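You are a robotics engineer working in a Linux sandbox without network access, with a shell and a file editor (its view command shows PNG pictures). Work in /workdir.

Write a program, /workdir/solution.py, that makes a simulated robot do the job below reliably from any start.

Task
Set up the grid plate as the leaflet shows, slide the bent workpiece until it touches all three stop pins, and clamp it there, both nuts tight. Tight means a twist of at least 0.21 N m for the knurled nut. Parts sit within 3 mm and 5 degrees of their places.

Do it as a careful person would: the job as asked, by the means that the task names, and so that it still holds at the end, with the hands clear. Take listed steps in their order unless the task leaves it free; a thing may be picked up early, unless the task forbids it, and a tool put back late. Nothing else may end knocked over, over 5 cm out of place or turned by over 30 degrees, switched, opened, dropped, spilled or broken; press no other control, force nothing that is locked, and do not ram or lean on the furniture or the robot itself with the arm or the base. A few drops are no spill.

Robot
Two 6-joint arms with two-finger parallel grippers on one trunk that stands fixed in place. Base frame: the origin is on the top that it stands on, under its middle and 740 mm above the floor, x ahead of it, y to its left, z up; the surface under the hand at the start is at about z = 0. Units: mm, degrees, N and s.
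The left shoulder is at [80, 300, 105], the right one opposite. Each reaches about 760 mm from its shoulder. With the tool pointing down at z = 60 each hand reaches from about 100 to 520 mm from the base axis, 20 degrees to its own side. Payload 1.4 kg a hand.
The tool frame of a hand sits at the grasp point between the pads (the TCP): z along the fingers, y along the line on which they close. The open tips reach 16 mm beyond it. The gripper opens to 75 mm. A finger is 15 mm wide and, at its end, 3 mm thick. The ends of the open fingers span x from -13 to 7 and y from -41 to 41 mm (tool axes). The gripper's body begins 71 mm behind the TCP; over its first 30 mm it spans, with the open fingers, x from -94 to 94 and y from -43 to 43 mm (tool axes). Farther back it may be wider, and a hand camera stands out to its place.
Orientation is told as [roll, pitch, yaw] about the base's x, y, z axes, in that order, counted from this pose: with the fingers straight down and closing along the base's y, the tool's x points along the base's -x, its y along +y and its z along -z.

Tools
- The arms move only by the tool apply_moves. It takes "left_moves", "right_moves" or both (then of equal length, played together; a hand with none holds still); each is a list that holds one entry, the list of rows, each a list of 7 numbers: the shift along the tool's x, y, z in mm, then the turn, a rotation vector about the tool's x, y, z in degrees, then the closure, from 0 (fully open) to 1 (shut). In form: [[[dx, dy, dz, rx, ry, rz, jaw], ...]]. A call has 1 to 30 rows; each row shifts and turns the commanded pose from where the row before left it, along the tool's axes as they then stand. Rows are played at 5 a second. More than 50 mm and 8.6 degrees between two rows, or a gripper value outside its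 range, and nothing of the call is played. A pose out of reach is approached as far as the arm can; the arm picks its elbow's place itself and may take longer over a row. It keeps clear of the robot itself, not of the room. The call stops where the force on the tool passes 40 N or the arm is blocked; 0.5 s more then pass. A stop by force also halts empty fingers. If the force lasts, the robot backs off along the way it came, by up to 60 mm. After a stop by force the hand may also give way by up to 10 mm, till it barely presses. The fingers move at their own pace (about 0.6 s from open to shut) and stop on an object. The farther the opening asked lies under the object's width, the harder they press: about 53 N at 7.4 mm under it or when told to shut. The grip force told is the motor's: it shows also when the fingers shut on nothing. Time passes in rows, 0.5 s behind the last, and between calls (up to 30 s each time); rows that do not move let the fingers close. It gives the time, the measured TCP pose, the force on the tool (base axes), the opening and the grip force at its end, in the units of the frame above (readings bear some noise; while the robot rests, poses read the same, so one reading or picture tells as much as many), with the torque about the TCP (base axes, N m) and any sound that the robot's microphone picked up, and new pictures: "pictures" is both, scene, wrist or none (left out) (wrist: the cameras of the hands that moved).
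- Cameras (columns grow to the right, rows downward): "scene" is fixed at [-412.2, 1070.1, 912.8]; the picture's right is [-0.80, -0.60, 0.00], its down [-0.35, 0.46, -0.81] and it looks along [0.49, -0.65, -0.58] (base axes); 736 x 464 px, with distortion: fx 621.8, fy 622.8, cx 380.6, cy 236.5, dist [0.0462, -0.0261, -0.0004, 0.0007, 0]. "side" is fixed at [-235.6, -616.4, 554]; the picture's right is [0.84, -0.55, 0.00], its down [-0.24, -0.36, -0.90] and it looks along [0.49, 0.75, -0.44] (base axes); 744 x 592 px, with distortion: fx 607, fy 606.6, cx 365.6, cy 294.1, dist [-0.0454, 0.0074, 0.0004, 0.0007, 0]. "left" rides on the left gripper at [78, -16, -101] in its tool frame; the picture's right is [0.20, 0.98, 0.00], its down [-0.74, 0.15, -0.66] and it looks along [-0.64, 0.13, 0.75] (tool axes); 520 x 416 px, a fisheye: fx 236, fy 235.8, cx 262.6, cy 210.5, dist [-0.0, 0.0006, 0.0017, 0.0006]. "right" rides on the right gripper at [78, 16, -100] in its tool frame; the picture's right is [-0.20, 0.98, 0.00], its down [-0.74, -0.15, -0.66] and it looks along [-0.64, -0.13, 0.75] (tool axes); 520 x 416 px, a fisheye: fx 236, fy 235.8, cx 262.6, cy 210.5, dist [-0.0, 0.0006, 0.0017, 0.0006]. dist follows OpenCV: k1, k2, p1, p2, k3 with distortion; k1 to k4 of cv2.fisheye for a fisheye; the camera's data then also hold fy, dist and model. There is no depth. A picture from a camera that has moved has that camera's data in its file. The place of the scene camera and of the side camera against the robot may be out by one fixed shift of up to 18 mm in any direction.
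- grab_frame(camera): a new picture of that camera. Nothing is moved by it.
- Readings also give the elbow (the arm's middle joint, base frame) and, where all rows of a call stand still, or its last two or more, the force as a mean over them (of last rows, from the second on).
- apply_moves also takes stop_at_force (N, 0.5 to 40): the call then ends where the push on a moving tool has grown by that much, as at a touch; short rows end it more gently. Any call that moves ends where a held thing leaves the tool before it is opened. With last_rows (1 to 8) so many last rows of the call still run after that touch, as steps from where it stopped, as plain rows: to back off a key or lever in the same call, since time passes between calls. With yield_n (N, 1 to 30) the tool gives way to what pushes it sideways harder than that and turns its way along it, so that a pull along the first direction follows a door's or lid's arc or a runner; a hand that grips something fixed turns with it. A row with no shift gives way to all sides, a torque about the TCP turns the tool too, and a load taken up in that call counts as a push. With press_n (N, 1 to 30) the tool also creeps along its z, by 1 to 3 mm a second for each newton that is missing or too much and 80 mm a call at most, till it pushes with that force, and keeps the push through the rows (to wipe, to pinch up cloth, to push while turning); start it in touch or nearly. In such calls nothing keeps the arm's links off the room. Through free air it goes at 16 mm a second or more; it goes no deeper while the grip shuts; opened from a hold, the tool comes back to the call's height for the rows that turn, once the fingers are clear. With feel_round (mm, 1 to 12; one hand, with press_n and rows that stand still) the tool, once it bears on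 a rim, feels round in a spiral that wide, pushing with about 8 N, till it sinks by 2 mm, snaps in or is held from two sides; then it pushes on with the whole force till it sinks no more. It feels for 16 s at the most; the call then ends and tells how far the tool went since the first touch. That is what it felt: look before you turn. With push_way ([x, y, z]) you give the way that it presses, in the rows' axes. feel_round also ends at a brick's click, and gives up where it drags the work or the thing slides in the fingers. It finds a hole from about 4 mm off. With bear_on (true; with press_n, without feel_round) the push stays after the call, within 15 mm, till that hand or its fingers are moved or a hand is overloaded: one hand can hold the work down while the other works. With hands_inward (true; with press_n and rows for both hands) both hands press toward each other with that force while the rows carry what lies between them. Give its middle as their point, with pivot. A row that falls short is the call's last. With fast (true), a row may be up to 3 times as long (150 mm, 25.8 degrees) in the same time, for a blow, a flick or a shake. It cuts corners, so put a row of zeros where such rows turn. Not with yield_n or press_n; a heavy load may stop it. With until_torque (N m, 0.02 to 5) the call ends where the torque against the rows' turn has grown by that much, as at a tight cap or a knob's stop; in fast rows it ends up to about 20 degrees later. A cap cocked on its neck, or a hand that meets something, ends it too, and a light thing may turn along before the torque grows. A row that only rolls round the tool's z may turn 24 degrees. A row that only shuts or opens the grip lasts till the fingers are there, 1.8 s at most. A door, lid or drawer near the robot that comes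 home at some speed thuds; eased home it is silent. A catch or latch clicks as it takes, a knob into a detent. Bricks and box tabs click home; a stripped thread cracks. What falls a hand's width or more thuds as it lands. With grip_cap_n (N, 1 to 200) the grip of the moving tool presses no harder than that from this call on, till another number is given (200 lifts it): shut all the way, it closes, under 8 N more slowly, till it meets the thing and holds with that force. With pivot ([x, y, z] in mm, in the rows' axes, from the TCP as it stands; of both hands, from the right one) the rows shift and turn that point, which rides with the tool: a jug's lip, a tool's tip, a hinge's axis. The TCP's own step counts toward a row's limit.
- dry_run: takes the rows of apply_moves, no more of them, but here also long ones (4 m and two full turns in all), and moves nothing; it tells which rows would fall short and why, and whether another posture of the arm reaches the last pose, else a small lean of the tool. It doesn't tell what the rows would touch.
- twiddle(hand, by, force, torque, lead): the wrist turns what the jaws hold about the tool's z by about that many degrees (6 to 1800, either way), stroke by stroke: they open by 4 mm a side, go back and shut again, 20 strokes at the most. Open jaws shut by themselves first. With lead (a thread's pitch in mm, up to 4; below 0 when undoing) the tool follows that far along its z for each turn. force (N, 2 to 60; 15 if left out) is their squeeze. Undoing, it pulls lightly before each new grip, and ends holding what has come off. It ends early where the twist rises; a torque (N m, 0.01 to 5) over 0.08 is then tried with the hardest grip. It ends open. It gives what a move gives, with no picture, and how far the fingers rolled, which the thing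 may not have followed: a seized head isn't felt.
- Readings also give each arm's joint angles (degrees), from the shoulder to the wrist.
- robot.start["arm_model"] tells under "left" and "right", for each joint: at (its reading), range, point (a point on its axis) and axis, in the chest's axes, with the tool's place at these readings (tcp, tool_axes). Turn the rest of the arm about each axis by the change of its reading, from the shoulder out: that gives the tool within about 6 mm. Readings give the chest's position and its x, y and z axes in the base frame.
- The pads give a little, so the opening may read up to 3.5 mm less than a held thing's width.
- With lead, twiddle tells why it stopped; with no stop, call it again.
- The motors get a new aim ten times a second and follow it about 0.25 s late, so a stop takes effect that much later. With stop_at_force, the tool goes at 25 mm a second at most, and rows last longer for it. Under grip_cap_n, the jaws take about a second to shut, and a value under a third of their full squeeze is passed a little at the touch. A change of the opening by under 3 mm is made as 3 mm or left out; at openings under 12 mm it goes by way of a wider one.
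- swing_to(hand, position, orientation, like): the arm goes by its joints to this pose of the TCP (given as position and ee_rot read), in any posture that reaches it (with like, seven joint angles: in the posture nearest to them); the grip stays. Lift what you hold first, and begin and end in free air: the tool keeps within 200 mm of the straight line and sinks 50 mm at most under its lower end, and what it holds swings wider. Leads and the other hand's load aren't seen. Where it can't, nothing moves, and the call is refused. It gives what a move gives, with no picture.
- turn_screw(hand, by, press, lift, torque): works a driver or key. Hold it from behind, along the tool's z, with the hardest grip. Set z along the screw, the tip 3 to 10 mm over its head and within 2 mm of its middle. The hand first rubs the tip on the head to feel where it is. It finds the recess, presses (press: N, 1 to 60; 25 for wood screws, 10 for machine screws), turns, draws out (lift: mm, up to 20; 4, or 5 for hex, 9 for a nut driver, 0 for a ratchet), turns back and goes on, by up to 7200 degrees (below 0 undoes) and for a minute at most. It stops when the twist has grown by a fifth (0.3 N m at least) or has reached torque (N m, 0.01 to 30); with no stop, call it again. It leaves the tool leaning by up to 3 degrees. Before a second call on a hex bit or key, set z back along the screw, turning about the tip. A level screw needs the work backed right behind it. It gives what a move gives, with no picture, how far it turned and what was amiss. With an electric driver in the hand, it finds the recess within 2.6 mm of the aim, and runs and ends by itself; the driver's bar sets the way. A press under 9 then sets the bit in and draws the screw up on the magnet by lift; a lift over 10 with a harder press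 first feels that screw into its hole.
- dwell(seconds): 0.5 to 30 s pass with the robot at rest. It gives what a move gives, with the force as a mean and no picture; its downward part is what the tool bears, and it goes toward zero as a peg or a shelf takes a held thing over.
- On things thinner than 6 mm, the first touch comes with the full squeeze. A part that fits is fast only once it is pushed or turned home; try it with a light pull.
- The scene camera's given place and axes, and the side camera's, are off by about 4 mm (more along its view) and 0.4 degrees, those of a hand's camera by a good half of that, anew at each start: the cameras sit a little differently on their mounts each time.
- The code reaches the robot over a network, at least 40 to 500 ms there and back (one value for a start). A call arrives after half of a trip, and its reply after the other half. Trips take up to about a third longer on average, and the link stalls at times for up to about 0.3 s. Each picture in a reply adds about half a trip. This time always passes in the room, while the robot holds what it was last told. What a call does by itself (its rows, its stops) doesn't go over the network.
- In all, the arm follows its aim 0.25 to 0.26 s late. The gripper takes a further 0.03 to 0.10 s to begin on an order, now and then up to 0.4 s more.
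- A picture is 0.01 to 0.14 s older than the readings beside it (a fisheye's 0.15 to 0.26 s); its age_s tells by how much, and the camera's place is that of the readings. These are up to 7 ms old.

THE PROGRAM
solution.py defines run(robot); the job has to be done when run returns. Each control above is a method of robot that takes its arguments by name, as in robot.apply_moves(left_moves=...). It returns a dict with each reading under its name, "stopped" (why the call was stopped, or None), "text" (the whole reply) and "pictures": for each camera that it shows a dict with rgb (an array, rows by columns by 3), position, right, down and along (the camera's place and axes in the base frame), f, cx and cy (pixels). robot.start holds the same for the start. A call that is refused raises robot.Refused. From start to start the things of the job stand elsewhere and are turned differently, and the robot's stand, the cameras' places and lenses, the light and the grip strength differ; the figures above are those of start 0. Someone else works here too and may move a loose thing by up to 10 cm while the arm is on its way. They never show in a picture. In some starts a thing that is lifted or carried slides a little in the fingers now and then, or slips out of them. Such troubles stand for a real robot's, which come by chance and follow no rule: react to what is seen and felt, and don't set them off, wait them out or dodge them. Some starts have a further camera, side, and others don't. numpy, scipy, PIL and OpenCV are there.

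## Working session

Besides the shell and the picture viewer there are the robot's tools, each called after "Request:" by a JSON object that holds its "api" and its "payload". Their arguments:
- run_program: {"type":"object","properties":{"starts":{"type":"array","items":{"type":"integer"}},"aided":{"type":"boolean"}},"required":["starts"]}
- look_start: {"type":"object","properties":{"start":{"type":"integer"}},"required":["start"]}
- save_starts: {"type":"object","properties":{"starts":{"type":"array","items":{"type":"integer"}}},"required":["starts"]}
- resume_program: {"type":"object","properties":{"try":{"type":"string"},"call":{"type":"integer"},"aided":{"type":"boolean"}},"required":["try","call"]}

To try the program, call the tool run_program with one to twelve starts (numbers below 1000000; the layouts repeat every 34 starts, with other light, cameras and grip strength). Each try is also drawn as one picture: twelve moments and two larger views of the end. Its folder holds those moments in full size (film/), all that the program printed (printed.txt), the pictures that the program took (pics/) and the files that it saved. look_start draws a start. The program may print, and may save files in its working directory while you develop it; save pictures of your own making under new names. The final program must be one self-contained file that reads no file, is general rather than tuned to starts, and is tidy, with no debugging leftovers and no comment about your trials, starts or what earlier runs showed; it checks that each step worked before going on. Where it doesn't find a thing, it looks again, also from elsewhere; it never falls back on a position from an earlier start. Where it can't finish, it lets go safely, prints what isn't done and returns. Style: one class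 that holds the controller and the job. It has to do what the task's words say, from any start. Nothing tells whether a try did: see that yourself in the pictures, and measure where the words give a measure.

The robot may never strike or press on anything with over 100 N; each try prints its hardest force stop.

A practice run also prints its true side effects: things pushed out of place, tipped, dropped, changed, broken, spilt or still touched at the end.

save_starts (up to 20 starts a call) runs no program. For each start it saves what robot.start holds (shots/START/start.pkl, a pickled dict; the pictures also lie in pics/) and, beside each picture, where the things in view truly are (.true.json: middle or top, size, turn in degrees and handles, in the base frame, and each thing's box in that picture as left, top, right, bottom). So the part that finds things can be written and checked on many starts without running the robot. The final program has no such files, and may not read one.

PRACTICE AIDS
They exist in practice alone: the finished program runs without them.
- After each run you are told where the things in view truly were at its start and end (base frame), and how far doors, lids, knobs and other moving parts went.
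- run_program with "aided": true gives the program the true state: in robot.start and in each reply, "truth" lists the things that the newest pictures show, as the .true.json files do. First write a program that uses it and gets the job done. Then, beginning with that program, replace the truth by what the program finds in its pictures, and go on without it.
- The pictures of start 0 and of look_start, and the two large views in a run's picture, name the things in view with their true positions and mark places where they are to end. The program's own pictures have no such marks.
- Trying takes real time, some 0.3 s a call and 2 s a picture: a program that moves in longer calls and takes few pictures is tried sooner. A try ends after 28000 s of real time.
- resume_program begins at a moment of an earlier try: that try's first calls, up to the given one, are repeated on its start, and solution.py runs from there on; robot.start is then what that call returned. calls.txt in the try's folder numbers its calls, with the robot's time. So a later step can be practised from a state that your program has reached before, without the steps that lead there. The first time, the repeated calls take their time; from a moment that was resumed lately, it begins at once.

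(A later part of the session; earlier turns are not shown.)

```bash
cd /workdir && mkdir -p tmp/src_047 && cp src/*.py tmp/src_047/ && N=14 ./st.sh 047 | sed 's/\[[0-9]*s [a-z]* [A-G][0-9]\] //g' | grep -v '^$' | cut -c1-130; cat src/c_arm.py src/d_cal.py src/e_plan.py
```

```text
--- runs/047_start342
404s #176 FAR right cost 5.6 at [-64.6 45.2 24.3] 
460s #200 PUT FAILED D3 grip [2. -44.5 38.6] 
511s #227 gaps 54 [-0.8, -0.8, -0.5] 
632s #289 PINCH strap right cost 4.9 w 24 
660s #303 ASIDE [519.6 -383.4 66. ] 
797s #378 gaps 87 [-0.83, -1.0, -0.78] 
1208s #510 gaps 94 [-0.85, -0.77, -0.53] 
1218s #512 END cpu 88 rss 497 views 95 
--- runs/047_start347
477s #226 gaps 55 [-0.66, -1.22, -0.7] 
826s #412 gaps 84 [-0.49, -1.27, -0.89] 
1238s #561 gaps 91 [-0.57, -1.02, -0.51] 
1247s #563 END cpu 105 rss 498 views 92 
--- runs/047_start351
192s #101 SEAT FAILED pad 10 lean 13 (-0.2,-0.1>-1.1) (-1.5,0.8>-0.8) (1.6,-2.0>-0.9) (1.8,2.3>-1.0) (-4.0,0.3 
192s #101 PUT FAILED C3 grip [4.1 -0.3 33.1] 
548s #270 gaps 56 [-0.73, -0.76, -0.81] 
585s #292 PINCH sleeve right cost 7.1 w 14 
609s #306 ASIDE [486. -393.6 58.9] 
652s #331 PINCH strap right cost 5.9 w 59 
678s #347 ASIDE [497.7 -399.5 59.9] 
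747s #384 PINCH strap right cost 4.2 w 19 
762s #392 PUT FAILED None grip [-7.8 0. 25.4] 
772s #399 ASIDE [510.3 -334.7 57. ] 
938s #502 gaps 104 [-0.78, -0.78, -0.72] 
1320s #639 gaps 111 [-0.82, -0.68, -0.52] 
1328s #641 END cpu 134 rss 502 views 112 
--- runs/047_start364
469s #227 gaps 51 [-0.15, -0.81, -0.89] 
682s #382 PINCH strap right cost 8.3 w 39 
708s #398 ASIDE [148. -468.6 55. ] 
822s #474 gaps 86 [-0.77, -0.9, -0.42] 
1231s #612 gaps 93 [-0.9, -0.8, -0.2] 
1240s #614 END cpu 97 rss 509 views 94 
--- runs/047_start365
439s #224 gaps 52 [-0.65, -1.32, -1.01] 
677s #365 gaps 82 [-0.32, -1.32, -1.12] 
1058s #497 gaps 89 [-0.6, -1.23, -0.9] 
1066s #499 END cpu 85 rss 509 views 90 
--- runs/047_start398
256s #118 PUT FAILED None grip [-4. -0.3 29.5] 
412s #200 PUT FAILED E4 grip [21. 0.2 41. ] 
486s #244 gaps 59 [-0.4, -1.2, -1.04] 
657s #362 PINCH strap right cost 8.5 w 39 
680s #377 ASIDE [145.5 -463.8 55.4] 
842s #484 gaps 96 [-0.47, -1.24, -1.29] 
1230s #623 gaps 103 [-0.37, -0.93, -0.68] 
1239s #625 END cpu 119 rss 502 views 104 

class Fixturer:
    """Drives both arms, keeps a model of the bench and does the job."""

    def __init__(self, robot):
        self.robot = robot
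        self.arms = [self.new_arm(name) for name in SIDE]
        self.plate, self.busy, self.missed, self.fallen = None, None, {}, False
        self.parts, self.furniture, self.leaflet, self.rack = [], [], [], []
        self.clear, self.bin, self.known, self.ground = np.zeros((4, *CELLS.shape[:2]), bool)

    # ---- Arms

    def new_arm(self, name):
        start = self.robot.start
        tool = read_pose(start, name)
        q = joints_for(SIDE[name], tool)
        mount = np.linalg.inv(tool) @ camera_pose(start["pictures"][name])
        return Record(name=name, side=SIDE[name], q=q, aim=q.copy(), slack=0.0, jaw=0.0, force=np.zeros(3),
                      width=start[name + "_width"], given_mount=mount, mount=mount, errors=ERROR_MEAN.copy(),
                      base=np.eye(4), sightings=[], failures=[], barred=[], trail=[], held=None)

    def note(self, arm, tool):
        q = joints_for(arm.side, tool)
        arm.slack = np.clip(arm.slack + (q[0] - arm.q[0]) / JOINT_PLAY, -1, 1)
        arm.q = q

    def take_reply(self, reply):
        self.reply = reply
        for arm in self.arms:
            self.note(arm, read_pose(reply, arm.name))
            arm.width = reply[arm.name + "_width"]
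            arm.force = np.array(reply.get(arm.name + "_mean force", reply[arm.name + "_wrist_force"]))
        return reply

    def joints(self, arm):
        return arm.q + joint_errors(arm.errors, arm.q, arm.slack)

    def tool(self, arm, q=None):
        return arm.base @ chain(arm.side, self.joints(arm) if q is None else q)[0] @ pose(position=arm.errors[12] * Z)

    def solve(self, arm, tool):
        return joints_for(arm.side, np.linalg.inv(arm.base) @ tool @ pose(position=-arm.errors[12] * Z))

    def aims(self, arm, path):
        """Commands that lead each moving joint by its friction and play, and leave the others slack."""
        at, way, slack, out = self.joints(arm), np.zeros(6), arm.slack, [arm.aim]
        for q in path:
            moving = np.abs(q - at) > 0.05
            way, at = np.where(moving, np.sign(q - at), way), np.where(moving, q, at)
            slack = way[0] or slack
            out.append(at + way * FRICTION - joint_errors(arm.errors, at - arm.errors[:6], slack))
        return np.clip(out, JOINT_LOW - 1, JOINT_HIGH + 1), way

    def play(self, paths, free=True, **options):
        """Moves arms along (arm, joint path) pairs of equal length. Tells why they stopped short, if they did."""
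        plans = [(arm, *self.aims(arm, path)) for arm, path in paths]
        limits = (135, 24) if options.get("fast") else (45, 8)
        cuts = np.max([row_lengths(steps_between(chain(arm.side, aims)[0]), *limits) for arm, aims, _ in plans], 0)
        clock = np.concatenate([[0]] + [k + np.linspace(0, 1, int(cut) + 2)[1:] for k, cut in enumerate(cuts)])
        for first in range(0, len(clock) - 1, 30):
            moves = {}
            for arm, aims, _ in plans:
                part = resample(aims, np.arange(len(aims)), clock[first:first + 31])
                moves.update(rows_along(arm, part))
                arm.aim = part[-1]
            reply = self.take_reply(self.robot.apply_moves(pictures="none", **moves, **options))
            short = "out of reach" in reply["text"] and any(np.abs(arm.q - arm.aim).max() > 2 for arm, _, _ in plans)
            if reply["stopped"] or short:
                for arm, _, _ in plans:
                    arm.aim = arm.q.copy()
                return reply["stopped"] or "out of reach"
        for arm, _, way in plans if free else ():
            surplus = arm.aim - arm.q - way * FRICTION
            beyond = np.sign(surplus) * np.maximum(np.abs(surplus) - np.where(way, 0.35, FRICTION + 0.1), 0)
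            arm.aim = arm.aim - beyond - 0.3 * np.abs(way) * (surplus - beyond)
        return None

    def sweep(self, arm, stations, rows=0):
        """A path by the joints through stations, gentle at both ends."""
        stations = [self.joints(arm), *stations]
        fine = np.vstack([np.linspace(a, b, 24, endpoint=False) for a, b in zip(stations, stations[1:])] + [stations[-1]])
        clock = np.r_[0, np.cumsum(row_lengths(steps_between(self.tool(arm, fine)), 32, 6.5) + 1e-6)]
        rows = max(rows, int(clock[-1]) + 3)
        speed = np.minimum(np.minimum(np.arange(rows) + 1, np.arange(rows, 0, -1)), 3)
        return resample(fine, clock, np.cumsum(speed) / speed.sum() * clock[-1])

    def line(self, arm, goal, step, start=None):
        """The joint path that takes the tool straight to a pose, in steps of so many mm."""
        start = self.tool(arm) if start is None else start
        change = as_change(np.linalg.inv(start) @ goal)
        rows = int(max(np.linalg.norm(change[:3]) / step, np.linalg.norm(change[3:]) / 4)) + 1
        return self.solve(arm, np.array([start @ nudge(change * (k + 1) / rows) for k in range(rows)]))

    def glide(self, arm, goal, step=8, free=True, **options):
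        """Takes the tool straight to a pose, as far as that is in reach."""
        path = self.line(arm, goal, step)
        path = path[np.cumprod(self.reachable(arm, path, -6)) > 0]
        return self.play([(arm, path)], free, **options) if len(path) else "out of reach"

    def settle(self, arm, goal, point=(0, 0, 0), within=0.6, tries=7):
        """Brings a point of the tool to where it lies at a near pose. Each joint that moves adds scatter, so few do."""
        weight = np.array([1, 1, 0.6, 0.9, 0.9, 0.5])
        for _ in range(tries):
            q = self.joints(arm)
            _, joints, axes = chain(arm.side, q)
            tool, joints = self.tool(arm), place(arm.base, joints)
            at = place(tool, np.asarray(point, float))
            miss = weight * np.r_[place(goal, np.asarray(point, float)) - at, as_change(goal @ np.linalg.inv(tool))[3:]]
            if np.linalg.norm(miss[:2]) < within and np.linalg.norm(miss) < 2 * within:
                return True
            effect = weight[:, None] * np.vstack([np.radians(np.cross(axes, at - joints)).T, axes.T])
            choices = []
            for code in range(1, 64):
                used = effect * (code >> np.arange(6) & 1)
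                change = np.linalg.solve(used.T @ used + 0.01 * np.eye(6), used.T @ miss)
                choices.append((np.sum((miss - used @ change) ** 2) + np.sum((JOINT_SCATTER * used) ** 2), code, change))
            if not self.reachable(arm, q + min(choices)[2], -1) or self.play([(arm, [q + min(choices)[2]])]):
                break
        return False

    def set_jaw(self, arm, width, rows):
        """Opens or shuts the fingers over so many rows, the arm at rest; with no rows, during its next move."""
        jaws = np.linspace(1 - arm.width / 75, 1 - width / 75, rows + 1)[1:].clip(0, 1)
        arm.jaw = float(np.clip(1 - width / 75, 0, 1))
        if rows:
            moves = {arm.name + "_moves": [[[0] * 6 + [jaw] for jaw in jaws.tolist()]]}
            self.take_reply(self.robot.apply_moves(pictures="none", **moves))

    def look(self, arm):
        picture = self.robot.grab_frame(camera=arm.name)["pictures"][arm.name]
        self.note(arm, camera_pose(picture) @ np.linalg.inv(arm.given_mount))
        return Record(arm=arm, rgb=picture["rgb"], q=arm.q, slack=arm.slack, width=arm.width,
                      lens=(picture["f"], picture["fy"], picture["cx"], picture["cy"], *picture["dist"]),
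                      others=[(other, other.q) for other in self.arms])

    # ---- Calibration

    def camera(self, arm, q, slack, errors=None):
        errors = arm.errors if errors is None else errors
        tool = base_error(arm.side, errors) @ chain(arm.side, q + joint_errors(errors, q, slack))[0]
        return tool @ nudge([0, 0, errors[12], *errors[9:12]]) @ arm.mount

    def develop(self, view):
        """Adds to a picture its colours, the camera's pose and the mask of what the hand leaves in sight."""
        arm = view.arm
        logs = np.log(view.rgb * arm.gains + 4, dtype=np.float32)
        soft = np.log(cv2.GaussianBlur(view.rgb * arm.gains, (0, 0), 1.1) + 4)
        view.light, view.hue = logs.mean(2), soft[..., ::2] - soft[..., 1:2]
        view.mat = np.linalg.norm(view.hue - MAT_HUE, axis=-1) < 0.17
        view.grey = (np.linalg.norm(view.hue, axis=-1) < 0.22) & ~view.mat
        view.tints, view.camera = {}, nudge([0, 0, 0, *arm.errors[9:12]]) @ arm.mount
        rows, columns = np.indices(view.mat.shape)
        view.lit = (np.hypot(columns - view.lens[2], rows - view.lens[3]) < 254) & (np.minimum(rows, columns) > 1)
        view.free = view.lit & ~cover(view, hand_pieces(view.width), 3)
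        view.camera = self.camera(arm, view.q, view.slack)
        view.mat_light = np.median(view.light[view.mat & view.free]) if (view.mat & view.free).sum() > 500 else np.log(70)
        return view

    def learn_camera(self, arm, views):
        """Finds a camera's colour cast from the hand's grey, and its true place from the open fingers."""
        mean = np.mean([view.rgb for view in views], 0).astype(np.float32)
        grey = mean[370:410, 230:290].mean((0, 1))
        arm.gains = grey.mean() / grey
        image = cv2.GaussianBlur(np.sqrt(mean * arm.gains), (0, 0), 0.7)
        image = image.mean(2) + 2 * np.abs(image[..., 1] - image[..., 0])
        half, depth = views[0].width / 2, np.arange(2, 32, 2.0)
        edges = [np.c_[6.15 + 0 * depth, half + 3.05 + 0.143 * depth + 0.0015 * depth ** 2, 16 - depth],
                 np.linspace([4.7, half, 16], [-2, half, 16], 5),
                 np.linspace([6.15, half + 1.1, 16], [6.15, half + 2, 16], 3),
                 np.c_[-3.5 - 1.4 * depth, half + 0 * depth, 16 - 1.593 * depth - 0.011 * depth ** 2]]
        points, normals = [], []
        for sign in (1, -1):
            inner = project(views[0], np.array([0, sign * (half + 5), -8]), arm.mount)
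            for edge in edges:
                pixels = project(views[0], edge * [1, sign, 1], arm.mount)
                normal = unit(np.gradient(pixels, axis=0)[:, ::-1] * [1, -1])
                points.append(edge * [1, sign, 1])
                normals.append(normal * np.sign((pixels.mean(0) - inner) @ normal.mean(0)))
        points, normals, shift = np.vstack(points), np.vstack(normals), np.zeros(3)
        for reach in (14, 8, 5, 3, 2, 2):
            pixels = project(views[0], points - shift, arm.mount)
            along = np.arange(-reach - 1, reach + 1.1, 0.5)
            profile = sample(image, pixels[:, None] + normals[:, None] * along[:, None])
            rise = profile[:, 4:] - profile[:, :-4]
            best = np.clip(rise.argmax(1), 1, rise.shape[1] - 2)
            around = np.take_along_axis(rise, best[:, None] + [-1, 0, 1], 1).T
            seen = pixels + normals * (along[best + 2] + 0.5 * peak_offset(*around))[:, None]
            weight = np.clip(around[1] / 1.5, 0, 1) * (around[1] > 0.4)
            shift = least_squares(
                lambda x: np.r_[weight * ((project(views[0], points - x, arm.mount) - seen) * normals).sum(1), 0.05 * x],
                shift, loss="cauchy", f_scale=max(0.4, reach / 4)).x
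        arm.mount = shifted(arm.mount, shift)

    def add_sighting(self, view, fix):
        """Calibrates anew with the fit of the plate's holes in one more picture."""
        spread = 0.3 ** 2 * np.linalg.inv(fix.jacobian.T @ fix.jacobian) + np.diag([0.8] * 3 + [0.22] * 3) ** 2
        view.arm.sightings.append(Record(q=view.q, slack=view.slack, pivot=fix.pivot, camera=fix.camera,
                                         weight=np.linalg.cholesky(np.linalg.inv(spread)).T))
        self.calibrate()
        view.camera = self.camera(view.arm, view.q, view.slack)

    def calibrate(self):
        """Fits both arms' errors and the plate's place to all sightings of the plate."""
        def plate_at(x):
            return pose(turn(Z, x[2]), [x[0], x[1], PLATE_TOP])

        def misses(x):
            out = []
            for arm, errors in zip(self.arms, x[3:].reshape(2, -1)):
                out.append((errors - ERROR_MEAN) / ERROR_SPREAD)
                if arm.sightings:
                    q, slack, pivot, camera, weight = stacks[arm.name]
                    holes = shifted(plate_at(x), -HOLE_DEPTH_SEEN * Z) @ pivot
                    seen = self.camera(arm, q, slack, errors) @ np.linalg.inv(camera) @ pivot
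                    out.append(np.einsum("nij,nj->ni", weight, as_change(np.linalg.inv(holes) @ seen)).ravel())
            return np.concatenate(out)

        stacks = {arm.name: [np.array([getattr(s, key) for s in arm.sightings])
                             for key in ("q", "slack", "pivot", "camera", "weight")] for arm in self.arms}
        guess = np.concatenate([self.plate[:2, 3], [heading(self.plate[:3, 0])], *[arm.errors for arm in self.arms]])
        fit = least_squares(misses, guess, loss="soft_l1", f_scale=2.5, ftol=1e-4)
        self.plate = plate_at(fit.x)
        for arm, errors in zip(self.arms, fit.x[3:].reshape(2, -1)):
            arm.errors, arm.base = errors, base_error(arm.side, errors)

    def sight_plate(self, view):
        """Uses a picture for the calibration if it shows enough of the plate to name its holes. Tells whether it does."""
        arm = view.arm
        view.camera = self.camera(arm, view.q, view.slack)
        expected = None if self.plate is None else np.linalg.inv(self.plate) @ view.camera
        fix = arm.sightings and find_holes(view, expected, 0.004) or lock_lattice(view)
        names = name_holes(view, fix) if fix else []
        if expected is not None:
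            names = [(score - bool(arm.sightings) * np.linalg.norm((expected @ np.linalg.inv(camera))[:3, 3]) / 5, camera)
                     for score, camera in names if np.trace(camera[:3, :3].T @ expected[:3, :3]) > 2.7]
        names.sort(key=lambda entry: -entry[0])
        if len(names) < 2 or names[0][0] < max(0 if arm.sightings else 12, names[1][0] + 6):
            return False
        fix = track_holes(view, names[0][1], HOLES, (4, 3))
        if fix is None or len(fix.holes) < 7 or fix.miss > 0.7:
            return False
        if self.plate is None:
            self.plate = view.camera @ np.linalg.inv(fix.camera)
        self.add_sighting(view, fix)
        return True

    # ---- Planning

    def obstacles(self, ignore=None):
        """Everything that an arm has to keep clear of, but for the bench top, the plate and the robot itself."""
        shapes = list(self.furniture)
        if self.plate is not None:
            shapes += [solid(self.plate @ pose(position=GRID[name]), (0, 0, STUD_HEIGHT), 4) for name in STUDS]
        for part in self.parts:
            if part is not ignore and part.grip is None:
                shapes += part_solids(part)
        return shapes

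    def clearance(self, arm, q, balls, shapes):
        """For each row of joint angles, the gap to the bench top or the plate, that to some solids, and that to the robot."""
        tool, (links, thick) = self.tool(arm, q), link_balls(arm.side, q)
        points, radii = place(tool, balls[:, :3]), balls[:, 3]
        below = np.minimum((points[..., 2] - radii).min(1), (links[..., 2] - thick).min(1))
        beside = np.full(len(q), np.inf)
        body = np.min([(gap(link, points) - radii).min(1) for link in arm_solids(arm.side, q)[:3]], 0)
        centre = place(tool, np.array([[0, 0, -70.0]]))
        span = np.linalg.norm(balls[:, :3] - [0, 0, -70], axis=1).max() + 60
        plate = [] if self.plate is None else [self.plate_solid()]
        for least, group in ((below, plate), (beside, shapes), (body, BODY[arm.side] + SKIRTS[arm.side])):
            for shape in group:
                near = gap(shape, centre)[:, 0] < span
                np.minimum(least, (gap(shape, links) - thick).min(1), out=least)
                if near.any():
                    least[near] = np.minimum(least[near], (gap(shape, points[near]) - radii).min(1))
        return np.array([below, beside, body])

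    def permitted(self, arm, q, opening):
        """Which rows of joint angles the robot's guard lets an arm reach, one after the other, coming from above.
        The guard goes by the fingers as they stand, so empty ones first take the opening that they would have."""
        other = self.arms[arm is self.arms[0]]
        if other.held or not self.park(other):
            return np.ones(len(q), bool)
        if not arm.held and abs(arm.width - opening) > 3:
            self.set_jaw(arm, opening, 3)
        high = raised_over(q[0])
        lead = np.vstack([np.linspace(self.joints(arm), high, 7)[1:], np.linspace(high, q[0], 7)[1:-1]])
        try:
            text = self.robot.dry_run(**rows_along(arm, self.aims(arm, np.vstack([lead, q]))[0]))["text"]
        except self.robot.Refused:
            return np.ones(len(q), bool)
        short = [int(row) for rows in re.findall(r"short: row ([\d, ]+)", text) for row in rows.split(",")]
        return ~np.isin(len(lead) + 1 + np.arange(len(q)), short)

    def balls(self, arm):
        """The hand with what it holds, or with the room that its fingers need for their next move."""
        if arm.held:
            return np.vstack([hand_balls(arm.width, arm.width), load_balls(arm.held)])
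        return hand_balls(*sorted([arm.width, 75 * (1 - arm.jaw)], reverse=True))

    def plate_solid(self):
        return solid(shifted(self.plate, -PLATE_TOP * Z), (*PLATE_HALF, PLATE_TOP))

    def reachable(self, arm, q, spare=2.0):
        read = q - arm.errors[:6]
        with np.errstate(invalid="ignore"):
            return ((read > JOINT_LOW + spare) & (read < JOINT_HIGH - spare)).all(-1) & (q[..., 2] > min(spare, 0) - 62)

    def route(self, arm, goal):
        """Stations of a free way by the joints to a goal, or None. A way with less room is taken if there is no other."""
        start, balls, shapes = self.joints(arm), self.balls(arm), self.obstacles()
        known = {}

        def rooms(q):
            below, beside, body = self.clearance(arm, q, balls, shapes)
            return np.array([np.minimum(below, beside), body])

        def free(a, b, care, shyness):
            key = a.tobytes() + b.tobytes()
            if key not in known:
                q = np.linspace(a, b, int(np.abs((b - a) * [2, 2, 2, 1.4, 1, 0.6]).max() / 4) + 2)
                known[key] = np.array([np.abs((q - end) * [5, 5, 5, 4, 3, 1]).max(1) for end in (start, goal)]), *rooms(q)
            away, room, body = known[key]
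            near_ends = (ends[:, :, None] + away * [[[0.15 * care ** 2]], [[shyness]]]).min(1)
            return (np.all(room > np.minimum(care * TRAVEL_GAP, near_ends[0] - 1.5))
                    and np.all(body > np.minimum(min(care, 1) * BODY_CLEAR, near_ends[1] - 4 / care)))

        def ways_up(q):
            lifts = [q + [0, -lean, -bend, 0, 0, 0] for lean, bend in ((4, 3), (10, 3), (5, 14), (22, 0), (15, 25))]
            lifts += list(self.solve(arm, shifted(self.tool(arm, q), np.outer((50, 120), Z))))
            lifts += [raised_over(q), np.array([q[0], -12, 14, -30, 0, q[5]])]
            return [lift for lift in lifts if self.reachable(arm, lift, 0)]

        def ways(a, b):
            ups, downs = ways_up(a), ways_up(b)
            short = [[]] + [[q] for q in ups + downs] + [[up, down] for up in ups for down in downs]
            short.sort(key=lambda via: effort(np.diff([a, *via, b], axis=0)).sum())
            return short + [[up, ups[-1], downs[-1], down] for up in ups for down in downs]

        def stand_off(q, body):
            around = self.solve(arm, shifted(self.tool(arm, q), STAND_OFFS))
            around = around[self.reachable(arm, around, 0) & (body < BODY_CLEAR)]
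            return [around[(rooms(around).T + [25, 0]).min(1).argmax()]] if len(around) else []

        ends = rooms(np.array([start, goal]))
        first, last = stand_off(start, ends[1, 0]), stand_off(goal, ends[1, 1])
        wide = [first + via + last for via in ways([start, *first][-1], [goal, *last][-1])] if first or last else []
        plain = ways(start, goal)
        for care in (1.8, 1, 0.55, 0.3)[not arm.held:]:
            for options, shyness in ((wide, 0.25 * min(care, 1)), (plain, 0.045 * care ** 2)):
                for stations in ([start, *via, goal] for via in options):
                    if all(free(a, b, care, shyness) for a, b in zip(stations, stations[1:])):
                        return stations[1:]
        return None

    def travel(self, arm, goal):
        """Takes an arm to joint angles through free air, with the other one parked. Tells whether it got there."""
        if not self.reachable(arm, goal, -6) or not self.park(self.arms[arm is self.arms[0]]):
            return False
        self.busy = arm
        return self.go(arm, goal)

    def go(self, arm, goal):
        """Takes an arm along a route. Out of a dead end it first goes back the way it came."""
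        stations = self.route(arm, goal)
        while stations is None and arm.trail and self.route(arm, mirrored(arm.side, PARK)) is None:
            self.play([(arm, self.sweep(arm, [arm.trail.pop()]))])
            stations = self.route(arm, goal)
        if stations is None:
            return False
        arm.trail = [*arm.trail, self.joints(arm), *stations[:-1]][-12:]
        if self.play([(arm, self.sweep(arm, stations))]):
            return False
        return row_lengths(steps_between(np.array([self.tool(arm), self.tool(arm, goal)])), 22, 4.5)[0] < 1

    def park(self, arm):
        goal = mirrored(arm.side, PARK)
        return np.abs(arm.q + arm.errors[:6] - goal).max() < 5 or self.go(arm, goal)

    def view_poses(self, arm, target, distance, rate):
        """Free poses from which a hand's camera sees a point, best first. rate(lines of sight, joints) is their cost."""
        turns = np.array(np.meshgrid(np.arange(-180, 180, 15), np.arange(-60, 36, 12), np.arange(-45, 46, 15))).reshape(3, -1)
        rotations = turn(Z, turns[0]) @ turn(Y, turns[1]) @ turn(X, turns[2]) @ DOWN
        spot = place(arm.mount, distance * unit(np.array([0, -0.42, 1])))
        tools = pose(rotations, target - rotations @ spot)
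        q = self.solve(arm, tools)
        good = self.reachable(arm, q, 4)
        q, eyes = q[good], (tools[good] @ arm.mount)[:, :3, 3]
        order = np.argsort(rate(unit(target - eyes), q) + 0.1 * effort(q - self.joints(arm)))
        balls, shapes = hand_balls(75, 0), self.obstacles()
        for batch in np.split(order, range(24, len(order), 24)):
            roomy = (self.clearance(arm, q[batch], balls, shapes).T > [10, 10, 28]).all(1)
            sight = np.linspace(eyes[batch], target - 45 * unit(target - eyes[batch]), 12, axis=1)
            screens = shapes + BODY[arm.side] + arm_solids(arm.side, q[batch])[:3]
            yield from q[batch[roomy & (np.min([gap(shape, sight).min(1) for shape in screens], 0) > 10)]]

    def look_at(self, arm, target, distances, rate):
        """A picture of a point from a fitting pose, or None."""
        for distance in distances:
            for _, q in zip(range(4), self.view_poses(arm, target, distance, rate)):
                if self.travel(arm, q):
                    return self.develop(self.look(arm))
        return None

    def look_from(self, slant, point, distances, earlier=()):
        """A picture of a point at about a slant from above, from another side than earlier ones. None if no arm gets there."""
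        def rate(sight, q):
            same = [np.maximum(sight @ unit(point - view.camera[:3, 3]) - 0.7, 0) for view in earlier]
            return ((np.degrees(np.arccos(-sight[:, 2])) - slant) / 16) ** 2 + np.abs(q[:, 4]) / 40 + 20 * sum(same)

        def remoteness(arm):
            return abs(np.hypot(point[0] - 60, point[1] - 300 * arm.side) - 280) - 40 * (arm is self.busy)

        for arm in sorted(self.arms, key=remoteness):
            self.set_jaw(arm, 75, 0)
            view = self.look_at(arm, point, distances, rate)
            if view is not None:
                return view
        return None
```

```bash
cd /workdir && cat src/f_find.py src/f_grasp.py
```

```text
    # ---- Finding things

    def bare(self, view, but=None):
        """A picture without the robot, the leaflet and the parts that are known, but with what lies on the workpiece."""
        shapes = MAST + self.leaflet
        for arm, q in view.others:
            shapes += arm_solids(arm.side, q + arm.errors[:6])[:3 if arm is view.arm else None]
        pieces = [piece for part in self.parts if part is not but for piece in part_pieces(part)]
        pieces += [place(self.plate, GRID[name] + lathe((3, 0), (3, STUD_HEIGHT))) for name in STUDS]
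        deck = cover(view, [part_pieces(part)[0] for part in self.parts if part.home and part.kind is WORKPIECE])
        above = [piece for piece in pieces if piece[:, 2].max() > DECK_TOP + 3]
        out = masked(view, shade_of(view, shapes) | cover(view, pieces, 3) & ~deck | cover(view, above, 3))
        darker = cv2.morphologyEx(cv2.GaussianBlur(view.light, (0, 0), 1), cv2.MORPH_BLACKHAT, np.ones((61, 61)))
        on_plate = cover(view, [place(shape.at, box(-shape.half, shape.half)) for shape in FEET + [self.plate_solid()]])
        out.tints = {"black": tint(view, "black") * np.where(on_plate, ramp(darker, 0.5, 0.9), 1)}
        return out

    def supports(self, but=None):
        """The solids on which a part could come to rest."""
        return self.rack + [self.plate_solid()] + [
            part_solids(part)[0] for part in self.parts if part is not but and part.home and part.kind in (PAD, WORKPIECE)]

    def trials(self, kind, view, point, leaning):
        """Poses in which a picture would show a part at a point, each with a handicap for being unlikely."""
        turns = [(stance[:3, :3], 0.01 * k + 0.005 * cost * bool(k)) for k, (stance, cost) in enumerate(kind.stances)]
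        if leaning:
            axes, tilts = ([Y], (25, 45, 65, 115, 135)) if kind.closing is None else ([X, -X, Y, -Y], (18,))
            turns += [(turn(axis, tilt), 0.06) for axis in axes for tilt in tilts]
        floors = {0.0} | {round(shape.at[2, 3] + shape.half[2]) for shape in self.supports() if gap(shape, point[None])[0] < 45}
        out = []
        for rotation, handicap in turns:
            even = kind.closing is None and abs(rotation[2, 2]) > 0.99
            for turned in turn(Z, np.arange(0, 360, 360 if even else 15)) @ rotation:
                lowest = (kind.corners @ turned[2]).min()
                out += [(turned, floor - lowest, handicap) for floor in floors]
        if kind in (PAD, PIN) and PLATE_TOP in floors:
            out.append((np.eye(3), PLATE_TOP - PEG_LENGTH, -0.02))
        return [(pose(turned, cast(view, point - view.camera[:3, 3], z + turned[2] @ kind.middle) - turned @ kind.middle), handicap)
                for turned, z, handicap in out]

    def stands(self, part):
        """Whether a part could be at a pose: on free ground, not in or under anything, and borne by something."""
        corners, centre, supports = place(part.at, part.kind.corners), middle(part), self.supports()
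        lowest = corners[:, 2].min()
        if (centre[:2] < MAP_LOW).any() or (centre[:2] > MAP_HIGH).any() or not on_map(self.ground.view(np.uint8), centre[None])[0]:
            return False
        if abs(lowest - PLATE_TOP + PEG_LENGTH) < 1 and part.kind in (PAD, PIN):
            return np.linalg.norm(place(self.plate, HOLES) - centre * (X + Y) - PLATE_TOP * Z, axis=1).min() < 8
        under = np.array([[*centre[:2], lowest - 1]])
        bearers = [shape for shape in supports if not (part.kind.colour == "black" and shape in self.rack)]
        return (min(gap(shape, corners[corners[:, 2] > lowest + 4]).min() for shape in supports) > -4
                and min(gap(shape, np.linspace(centre, centre + 16 * Z, 17)).min() for shape in supports) > 0
                and (lowest < 2 or min(gap(shape, under)[0] for shape in bearers) < 0))

    def explain(self, views, kinds, point, leaning=False):
        """The kinds and poses that explain what the pictures show at a point, as parts with a score, best first."""
        def worth(view):
            sight = point - view.camera[:3, 3]
            around = project(view, point + dots((-0.4, 0, 0.4), (-0.4, 0, 0.4)) * kinds[0].size)
            return sample(view.free.astype(np.float32), around).mean() ** 2 * np.maximum(-sight[2], 0) / np.linalg.norm(sight) ** 2.5

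        views = sorted(views, key=worth, reverse=True)[:4]
        views = [view for view in views if worth(view) >= 0.3 * worth(views[0])]
        out = []
        for kind in kinds:
            poses, handicaps = zip(*self.trials(kind, views[0], point, leaning))
            out += [new_part(kind, at, score - handicap) for score, at, handicap in zip(*match(views, kind, point, poses), handicaps)]
        return filter(self.stands, sorted(out, key=lambda guess: -guess.score))

    def spots(self, views, colours, cells):
        """For each colour, the points at which the pictures agree on a patch of it, the clearest first."""
        out = {colour: [] for colour in colours}
        ground = on_map(self.ground.view(np.uint8), cells) > 0
        plate, rack = (on_map(footprint(shapes, 6).view(np.uint8), cells) > 0 for shapes in (FEET + [self.plate_solid()], self.rack))
        allowed = {"black": ~rack, "steel": ~grown(plate | rack, 12)}
        for level in LEVELS:
            points = cells + level * Z
            mean = overhead(views, points, colours + ["mat"])
            for colour in colours:
                size = 9.0 if colour == "steel" else 1.3
                shown = mean[colour] * ramp(mean["mat"], 0.6, 0.35) * ground * allowed.get(colour, 1)
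                peak = cv2.GaussianBlur(shown, (0, 0), size) - cv2.GaussianBlur(shown, (0, 0), 4 * size)
                found = (peak > 0.17 + 0.25 * plate * (colour == "black")) & (peak == cv2.dilate(peak, disc(6 * size)))
                out[colour] += zip(peak[found], points[found])
        return {colour: [point for _, point in sorted(found, key=lambda entry: -entry[0])] for colour, found in out.items()}

    def recognise(self, views, kinds, cells=CELLS, but=None):
        """Parts that the pictures show and that are not known yet, of some kinds and their like in colour, best first."""
        views, found = [self.bare(view, but) for view in views], []
        for colour, points in self.spots(views, list(dict.fromkeys(kind.colour for kind in kinds)), cells).items():
            like, left = [kind for kind in KINDS if kind.colour == colour], views
            for point in points[:20]:
                if not any(sample(view.free * tint(view, colour), project(view, point[None]))[0] > 0.2 for view in left):
                    continue
                guess = next(self.explain(left, like, point), None)
                if colour != "black" and (guess is None or guess.score < 0.45):
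                    guess = next(self.explain(left, like, point, True), None)
                if guess and guess.score > 0.15:
                    found.append(guess)
                    left = [masked(view, cover(view, part_pieces(guess), 3)) for view in left]
        return sorted(found, key=lambda guess: -guess.score)

    def map_bench(self, views):
        """Finds where the bench is clear, the leaflet, the rack, the bin, and the ground on which parts can be."""
        low, high = (overhead(views, CELLS + level * Z, ("mat", "white", "black", "brass")) for level in LEVELS)
        self.clear = np.minimum(low["mat"], high["mat"]) > SOME_MAT
        fixed = MAST[:1] + FEET + [self.plate_solid()]
        known = footprint(fixed, 8)
        self.leaflet = find_leaflet((low["mat"] > SOME_MAT) | known, low["white"]) or self.leaflet
        self.rack = find_rack(ramp(high["black"], 0.55, 0.95) * ~known) or self.rack
        self.bin = grown(opened(low["brass"] > 0.5, 32), 24) & ~self.clear
        self.known = footprint(fixed + self.rack + self.leaflet, 12)
        large = [island for island, _, length in islands(opened(~self.clear & ~self.known, 8)) if length > 260]
        self.ground = ~grown(np.any(large + [self.bin], 0), 12) & ~footprint(MAST[:1] + self.leaflet, 6)

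    def map_around(self, views, point):
        """Clears the map round a point where near pictures show bare bench."""
        cells = cells_near(point, 130)
        seen = np.all([overhead(views, cells + level * Z, ["mat"])["mat"] > SOME_MAT for level in LEVELS], 0)
        columns, rows = ((cells[seen, :2] - MAP_LOW) / CELL).round().astype(int).T
        self.clear[rows, columns] = True
        self.map_clutter()

    def map_clutter(self, height=CLUTTER_HEIGHT):
        """Takes all that is neither clear nor known for an obstacle, but for the open floor behind the robot."""
        self.known |= footprint([shape for part in self.parts for shape in part_solids(part)], 14)
        rest = opened(~self.clear & ~self.known & (self.ground | (CELLS[..., 0] > BEHIND)), 4)
        self.furniture = self.leaflet + self.rack + [patch(rest, height), patch(self.bin, BIN_HEIGHT)]

    # ---- Choosing grasps

    def sunk(self, kind, at):
        """How far a part at a pose has to rise to come out of a hole or off a stud."""
        local = np.linalg.inv(self.plate) @ at
        name = min(GRID, key=lambda name: np.linalg.norm((GRID[name] - local[:3, 3])[:2]))
        if np.linalg.norm((GRID[name] - local[:3, 3])[:2]) > 5 or local[2, 2] < 0.9:
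            return 0.0
        return max(0.0, (STUD_HEIGHT if name in STUDS and kind.bores else 0) - local[2, 3])

    def stop(self, kind, at, cost=0.0, name=None, skews=(0,)):
        """A place where a part can be taken or left. It may be taken askew by some angles, as the fingers square it."""
        rise = LIFT + self.sunk(kind, at) if kind is not WORKPIECE else 32 + 28 * (at[2, 3] > PLATE_TOP)
        about = place(at, kind.anchor)
        poses = pose(position=about) @ pose(turn(Z, skews)) @ pose(position=-about) @ at
        return Record(at=at, cost=cost, name=name, rise=rise, poses=(poses[:, None] @ kind.spins).reshape(-1, 4, 4),
                      skew_costs=np.repeat((np.array(skews) / 14) ** 2, len(kind.spins)))

    def relays(self, part):
        """Places to leave a part so as to take it anew: spare holes, and free spots on the bench."""
        kind, stops = part.kind, []
        shapes = self.obstacles(part)
        if kind in (PAD, PIN):
            for name in ("A1", "A3", "A5", "D5", "G1", "G3", "G5"):
                at = self.plate @ pose(position=GRID[name] - PEG_LENGTH * Z)
                if min(gap(shape, place(at, 20 * Z[None]))[0] for shape in shapes) > 18:
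                    stops.append(self.stop(kind, at, 2.5, name))
        spots = np.array([[x, y, 12.0] for x in range(60, 521, 20) for y in range(-700, 701, 20)])
        room = np.min([gap(shape, spots) for shape in shapes + [self.plate_solid()]], 0)
        room = room - np.linalg.norm(kind.corners - kind.middle, axis=1).max()
        roomy = (room > 20) & (np.min([gap(foot, spots) for foot in MAST[:1] + FEET], 0) > 100)
        spots, room = spots[roomy], room[roomy]
        wishes = [middle(part), self.plate[:3, 3], (200, 0, 0), (380, 0, 0)]
        wishes += [(x, y * side, 0) for x, y in ((260, 130), (330, 300), (230, 480)) for side in (1, -1)]
        chosen = {np.argmin(np.linalg.norm(spots - wish, axis=1) - 3 * np.minimum(room, 60)) for wish in wishes if len(spots)}
        for k in sorted(chosen):
            for stance, cost in kind.stances:
                even = kind.closing is None and abs(stance[2, 2]) > 0.9
                for yaw in range(0, 360, 360 if even else 30):
                    at = pose(turn(Z, yaw)) @ stance
                    at = shifted(at, (spots[k] - place(at, kind.middle)) * [1, 1, 0])
                    stops.append(self.stop(kind, at, cost + 2 * ramp(room[k], 50, 20)))
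        return stops

    def rate_reach(self, arm, stop, tools, barred=()):
        """The cost of tool poses at a stop, as far as the arm's reach, the bench, earlier failures and barred poses go."""
        cost = np.full(tools.shape[:-2], np.inf, np.float32)
        likely = (tools[..., 2, 2] < -0.42) & (np.abs(tools[..., 2, 1]) < 0.45)
        likely[likely] = (tools[likely][:, 2] @ HAND_EXTREMES).min(1) > 0.5
        tools = tools[likely]
        q = self.solve(arm, tools)
        read = q - arm.errors[:6]
        spare = np.minimum(np.minimum(read - JOINT_LOW, JOINT_HIGH - read).min(1), q[:, 2] + 62)
        lean = np.degrees(np.arcsin(np.abs(tools[:, 2, :2])))
        rated = (2 * ramp(spare, 14, 3) + (lean[:, 0] / 40) ** 2 + lean[:, 1] / 8 + np.abs(q[:, 4]) / 90
                 + np.abs(q[:, 5]) / 200 + ramp(q[:, 2], 0, -60))
        for distance, alignment in likeness(tools, arm.failures, stop):
            rated += 4 * ramp(distance, 36, 18) * ramp(alignment, 2.4, 2.9)
        for distance, alignment in likeness(tools, barred, stop):
            rated[(distance < 8) & (alignment > 2.95)] = np.inf
        cost[likely] = np.where(spare > 3, rated, np.inf)
        return cost

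    def rate_room(self, arm, hand, stop, tools, shapes):
        """The further cost of tool poses for how near the hand comes to things there and on its ways in and out."""
        q = self.solve(arm, passages(stop, tools))
        good = self.reachable(arm, q).all(0)
        cost = np.full(len(tools), np.inf)
        if good.any():
            shapes = shapes + ([] if self.on_plate(stop.at) else [self.plate_solid()])
            below, beside, body = self.clearance(arm, q[:, good].reshape(-1, 6), hand, shapes).reshape(3, len(q), -1).min(1)
            tight = 1.5 * ramp(below, 3, 0.5) + 6 * ramp(beside, 14, 1.5) ** 2 + 6 * ramp(body, BODY_CLEAR, BODY_HIT) ** 2
            cost[good] = np.where((below > 0.5) & (beside > 1.5) & (body > BODY_HIT), tight, np.inf)
        return cost

    def barred(self, arm, width, stop, tool, margin=GUARD_MARGIN):
        """Whether the robot's guard would keep an arm from a pose near its body, or from within a margin of it."""
        ways = [passages(stop, shifted(tool, margin * way)) for way in (X, Y, -X, -Y)]
        q, opening = self.solve(arm, np.concatenate(ways)), width + JAW_ROOM
        body = self.clearance(arm, q, hand_balls(opening, opening), [])[2]
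        if body.min() > BODY_CLEAR or self.permitted(arm, q, opening).all():
            return False
        arm.barred.append(tool)
        return True

    def plan(self, part, goal, holder=None, relay=True):
        """The next step on the cheapest chain of carries to a goal: the arm, the stop and the tool's pose there.
        That is a grasp, or, for a part in a hand, where to leave it. None if there is no such chain."""
        kind = part.kind
        grasps, grasp_costs = kind.grasps, kind.grasp_costs + 4
        if holder:
            grasps, grasp_costs = np.concatenate([grasps, [np.linalg.inv(part.grip)]]), np.r_[grasp_costs, np.inf]
        loose = kind is STRAP and part.at[2, 3] < 15 or kind in (PIN, SLEEVE) and abs(part.at[2, 2]) < 0.7
        stops = [goal] + ([] if holder else [self.stop(kind, part.at, np.inf, skews=(0, 15, -15, 30, -30) if loose else (0,))])
        shapes, checked, costs, refusals = self.obstacles(part), {}, [], 0

        def rough_costs(arm, stop, grasps):
            return self.rate_reach(arm, stop, stop.poses[:, None] @ grasps, arm.barred) + stop.skew_costs[:, None]

        def best_spin(stop, arm, grasp):
            tools, cost = stop.poses @ grasp, rough_costs(arm, stop, grasp[None])[:, 0]
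            left = np.isfinite(cost)
            cost[left] += self.rate_room(arm, kind.hand, stop, tools[left], shapes)
            return cost.min(), tools[cost.argmin()]

        for enough in (13 if holder is None else 6, 40) if relay else [40]:
            stops += self.relays(part) if costs else []
            costs += [[rough_costs(arm, stop, grasps).min(0) for arm in self.arms] for stop in stops[len(costs):]]
            table = np.array(costs)
            if kind is NUT and goal.name:
                table[0][:, np.abs(grasps[:, 2, 2]) < 0.998] = np.inf
            while refusals < 50 and len(checked) < 5000:
                for key, (cost, _) in checked.items():
                    table[key] = cost
                total, steps = cheapest_chain(table, np.array([stop.cost for stop in stops]), grasp_costs,
                                              holder and self.arms.index(holder))
                if total > enough:
                    break
                doubtful = [key for key in steps if key not in checked]
                if not doubtful:
                    doubtful = [key for key in steps if self.barred(self.arms[key[1]], kind.width, stops[key[0]], checked[key][1])]
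                    refusals += len(doubtful)
                if not doubtful:
                    stop, arm, _ = steps[0]
                    return Record(arm=self.arms[arm], stop=stops[stop], tool=checked[steps[0]][1], width=kind.width,
                                  squares=True, cost=total)
                for stop, arm, grasp in doubtful:
                    checked[stop, arm, grasp] = best_spin(stops[stop], self.arms[arm], grasps[grasp])
        return None

    def rated_steps(self, stop, tools, costs, width, hand, shapes, squares):
        """The steps, for either arm, that take a part at a stop from those tool poses that are in reach and have room."""
        steps = []
        for arm in self.arms:
            rated = costs + self.rate_reach(arm, stop, tools)
            left = np.isfinite(rated)
            rated[left] += self.rate_room(arm, hand, stop, tools[left], shapes)
            steps += [Record(arm=arm, stop=stop, tool=tool, width=width, squares=squares, cost=cost)
                      for tool, cost in zip(tools, rated) if np.isfinite(cost)]
        return steps

    def cheapest(self, steps):
        steps = sorted(steps, key=lambda step: step.cost)[:100]
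        return next((step for margin in (GUARD_MARGIN, 0) for step in steps
                     if not self.barred(step.arm, step.width, step.stop, step.tool, margin)), None)

    def plan_pinch(self, part):
        """A step that takes a part anyhow, by its middle or an end, with the width that it has that way. Or None."""
        stop, shapes, steps = self.stop(part.kind, part.at), self.obstacles(part), []
        for share in (0, -0.2, 0.2, -0.35, 0.35):
            tools, widths, bites = pinches(part, share)
            for width in range(14, 60, 5):
                fitting = (np.abs(widths - width - 2.5) <= 2.5) & (bites > 1.5)
                costs = 8 / bites[fitting] + width / 30 + 2 * abs(share)
                steps += self.rated_steps(stop, tools[fitting], costs, width, hand_balls(width + JAW_ROOM, width), shapes, False)
        return self.cheapest(steps)

    def plan_far(self, piece):
        """A step that takes the workpiece askew by an end of its flange, for when its middle is out of reach. Or None."""
        stop, shapes, steps = self.stop(WORKPIECE, piece.at), self.obstacles(piece) + part_solids(piece)[1:], []
        hand = hand_balls(20 + JAW_ROOM, 20 + JAW_ROOM)
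        for along, skew, _ in dots((-60, -48, -30, 30, 48, 60), range(-60, 61, 15)):
            tools = piece.at @ pose(turn(Z, skew), (along, 44, 0)) @ pose(position=-44 * Y) @ WORKPIECE.grasps
            costs = WORKPIECE.grasp_costs + (abs(along) + abs(skew)) / 30
            steps += self.rated_steps(stop, tools, costs, 20, hand, shapes, True)
        return self.cheapest(steps)
```

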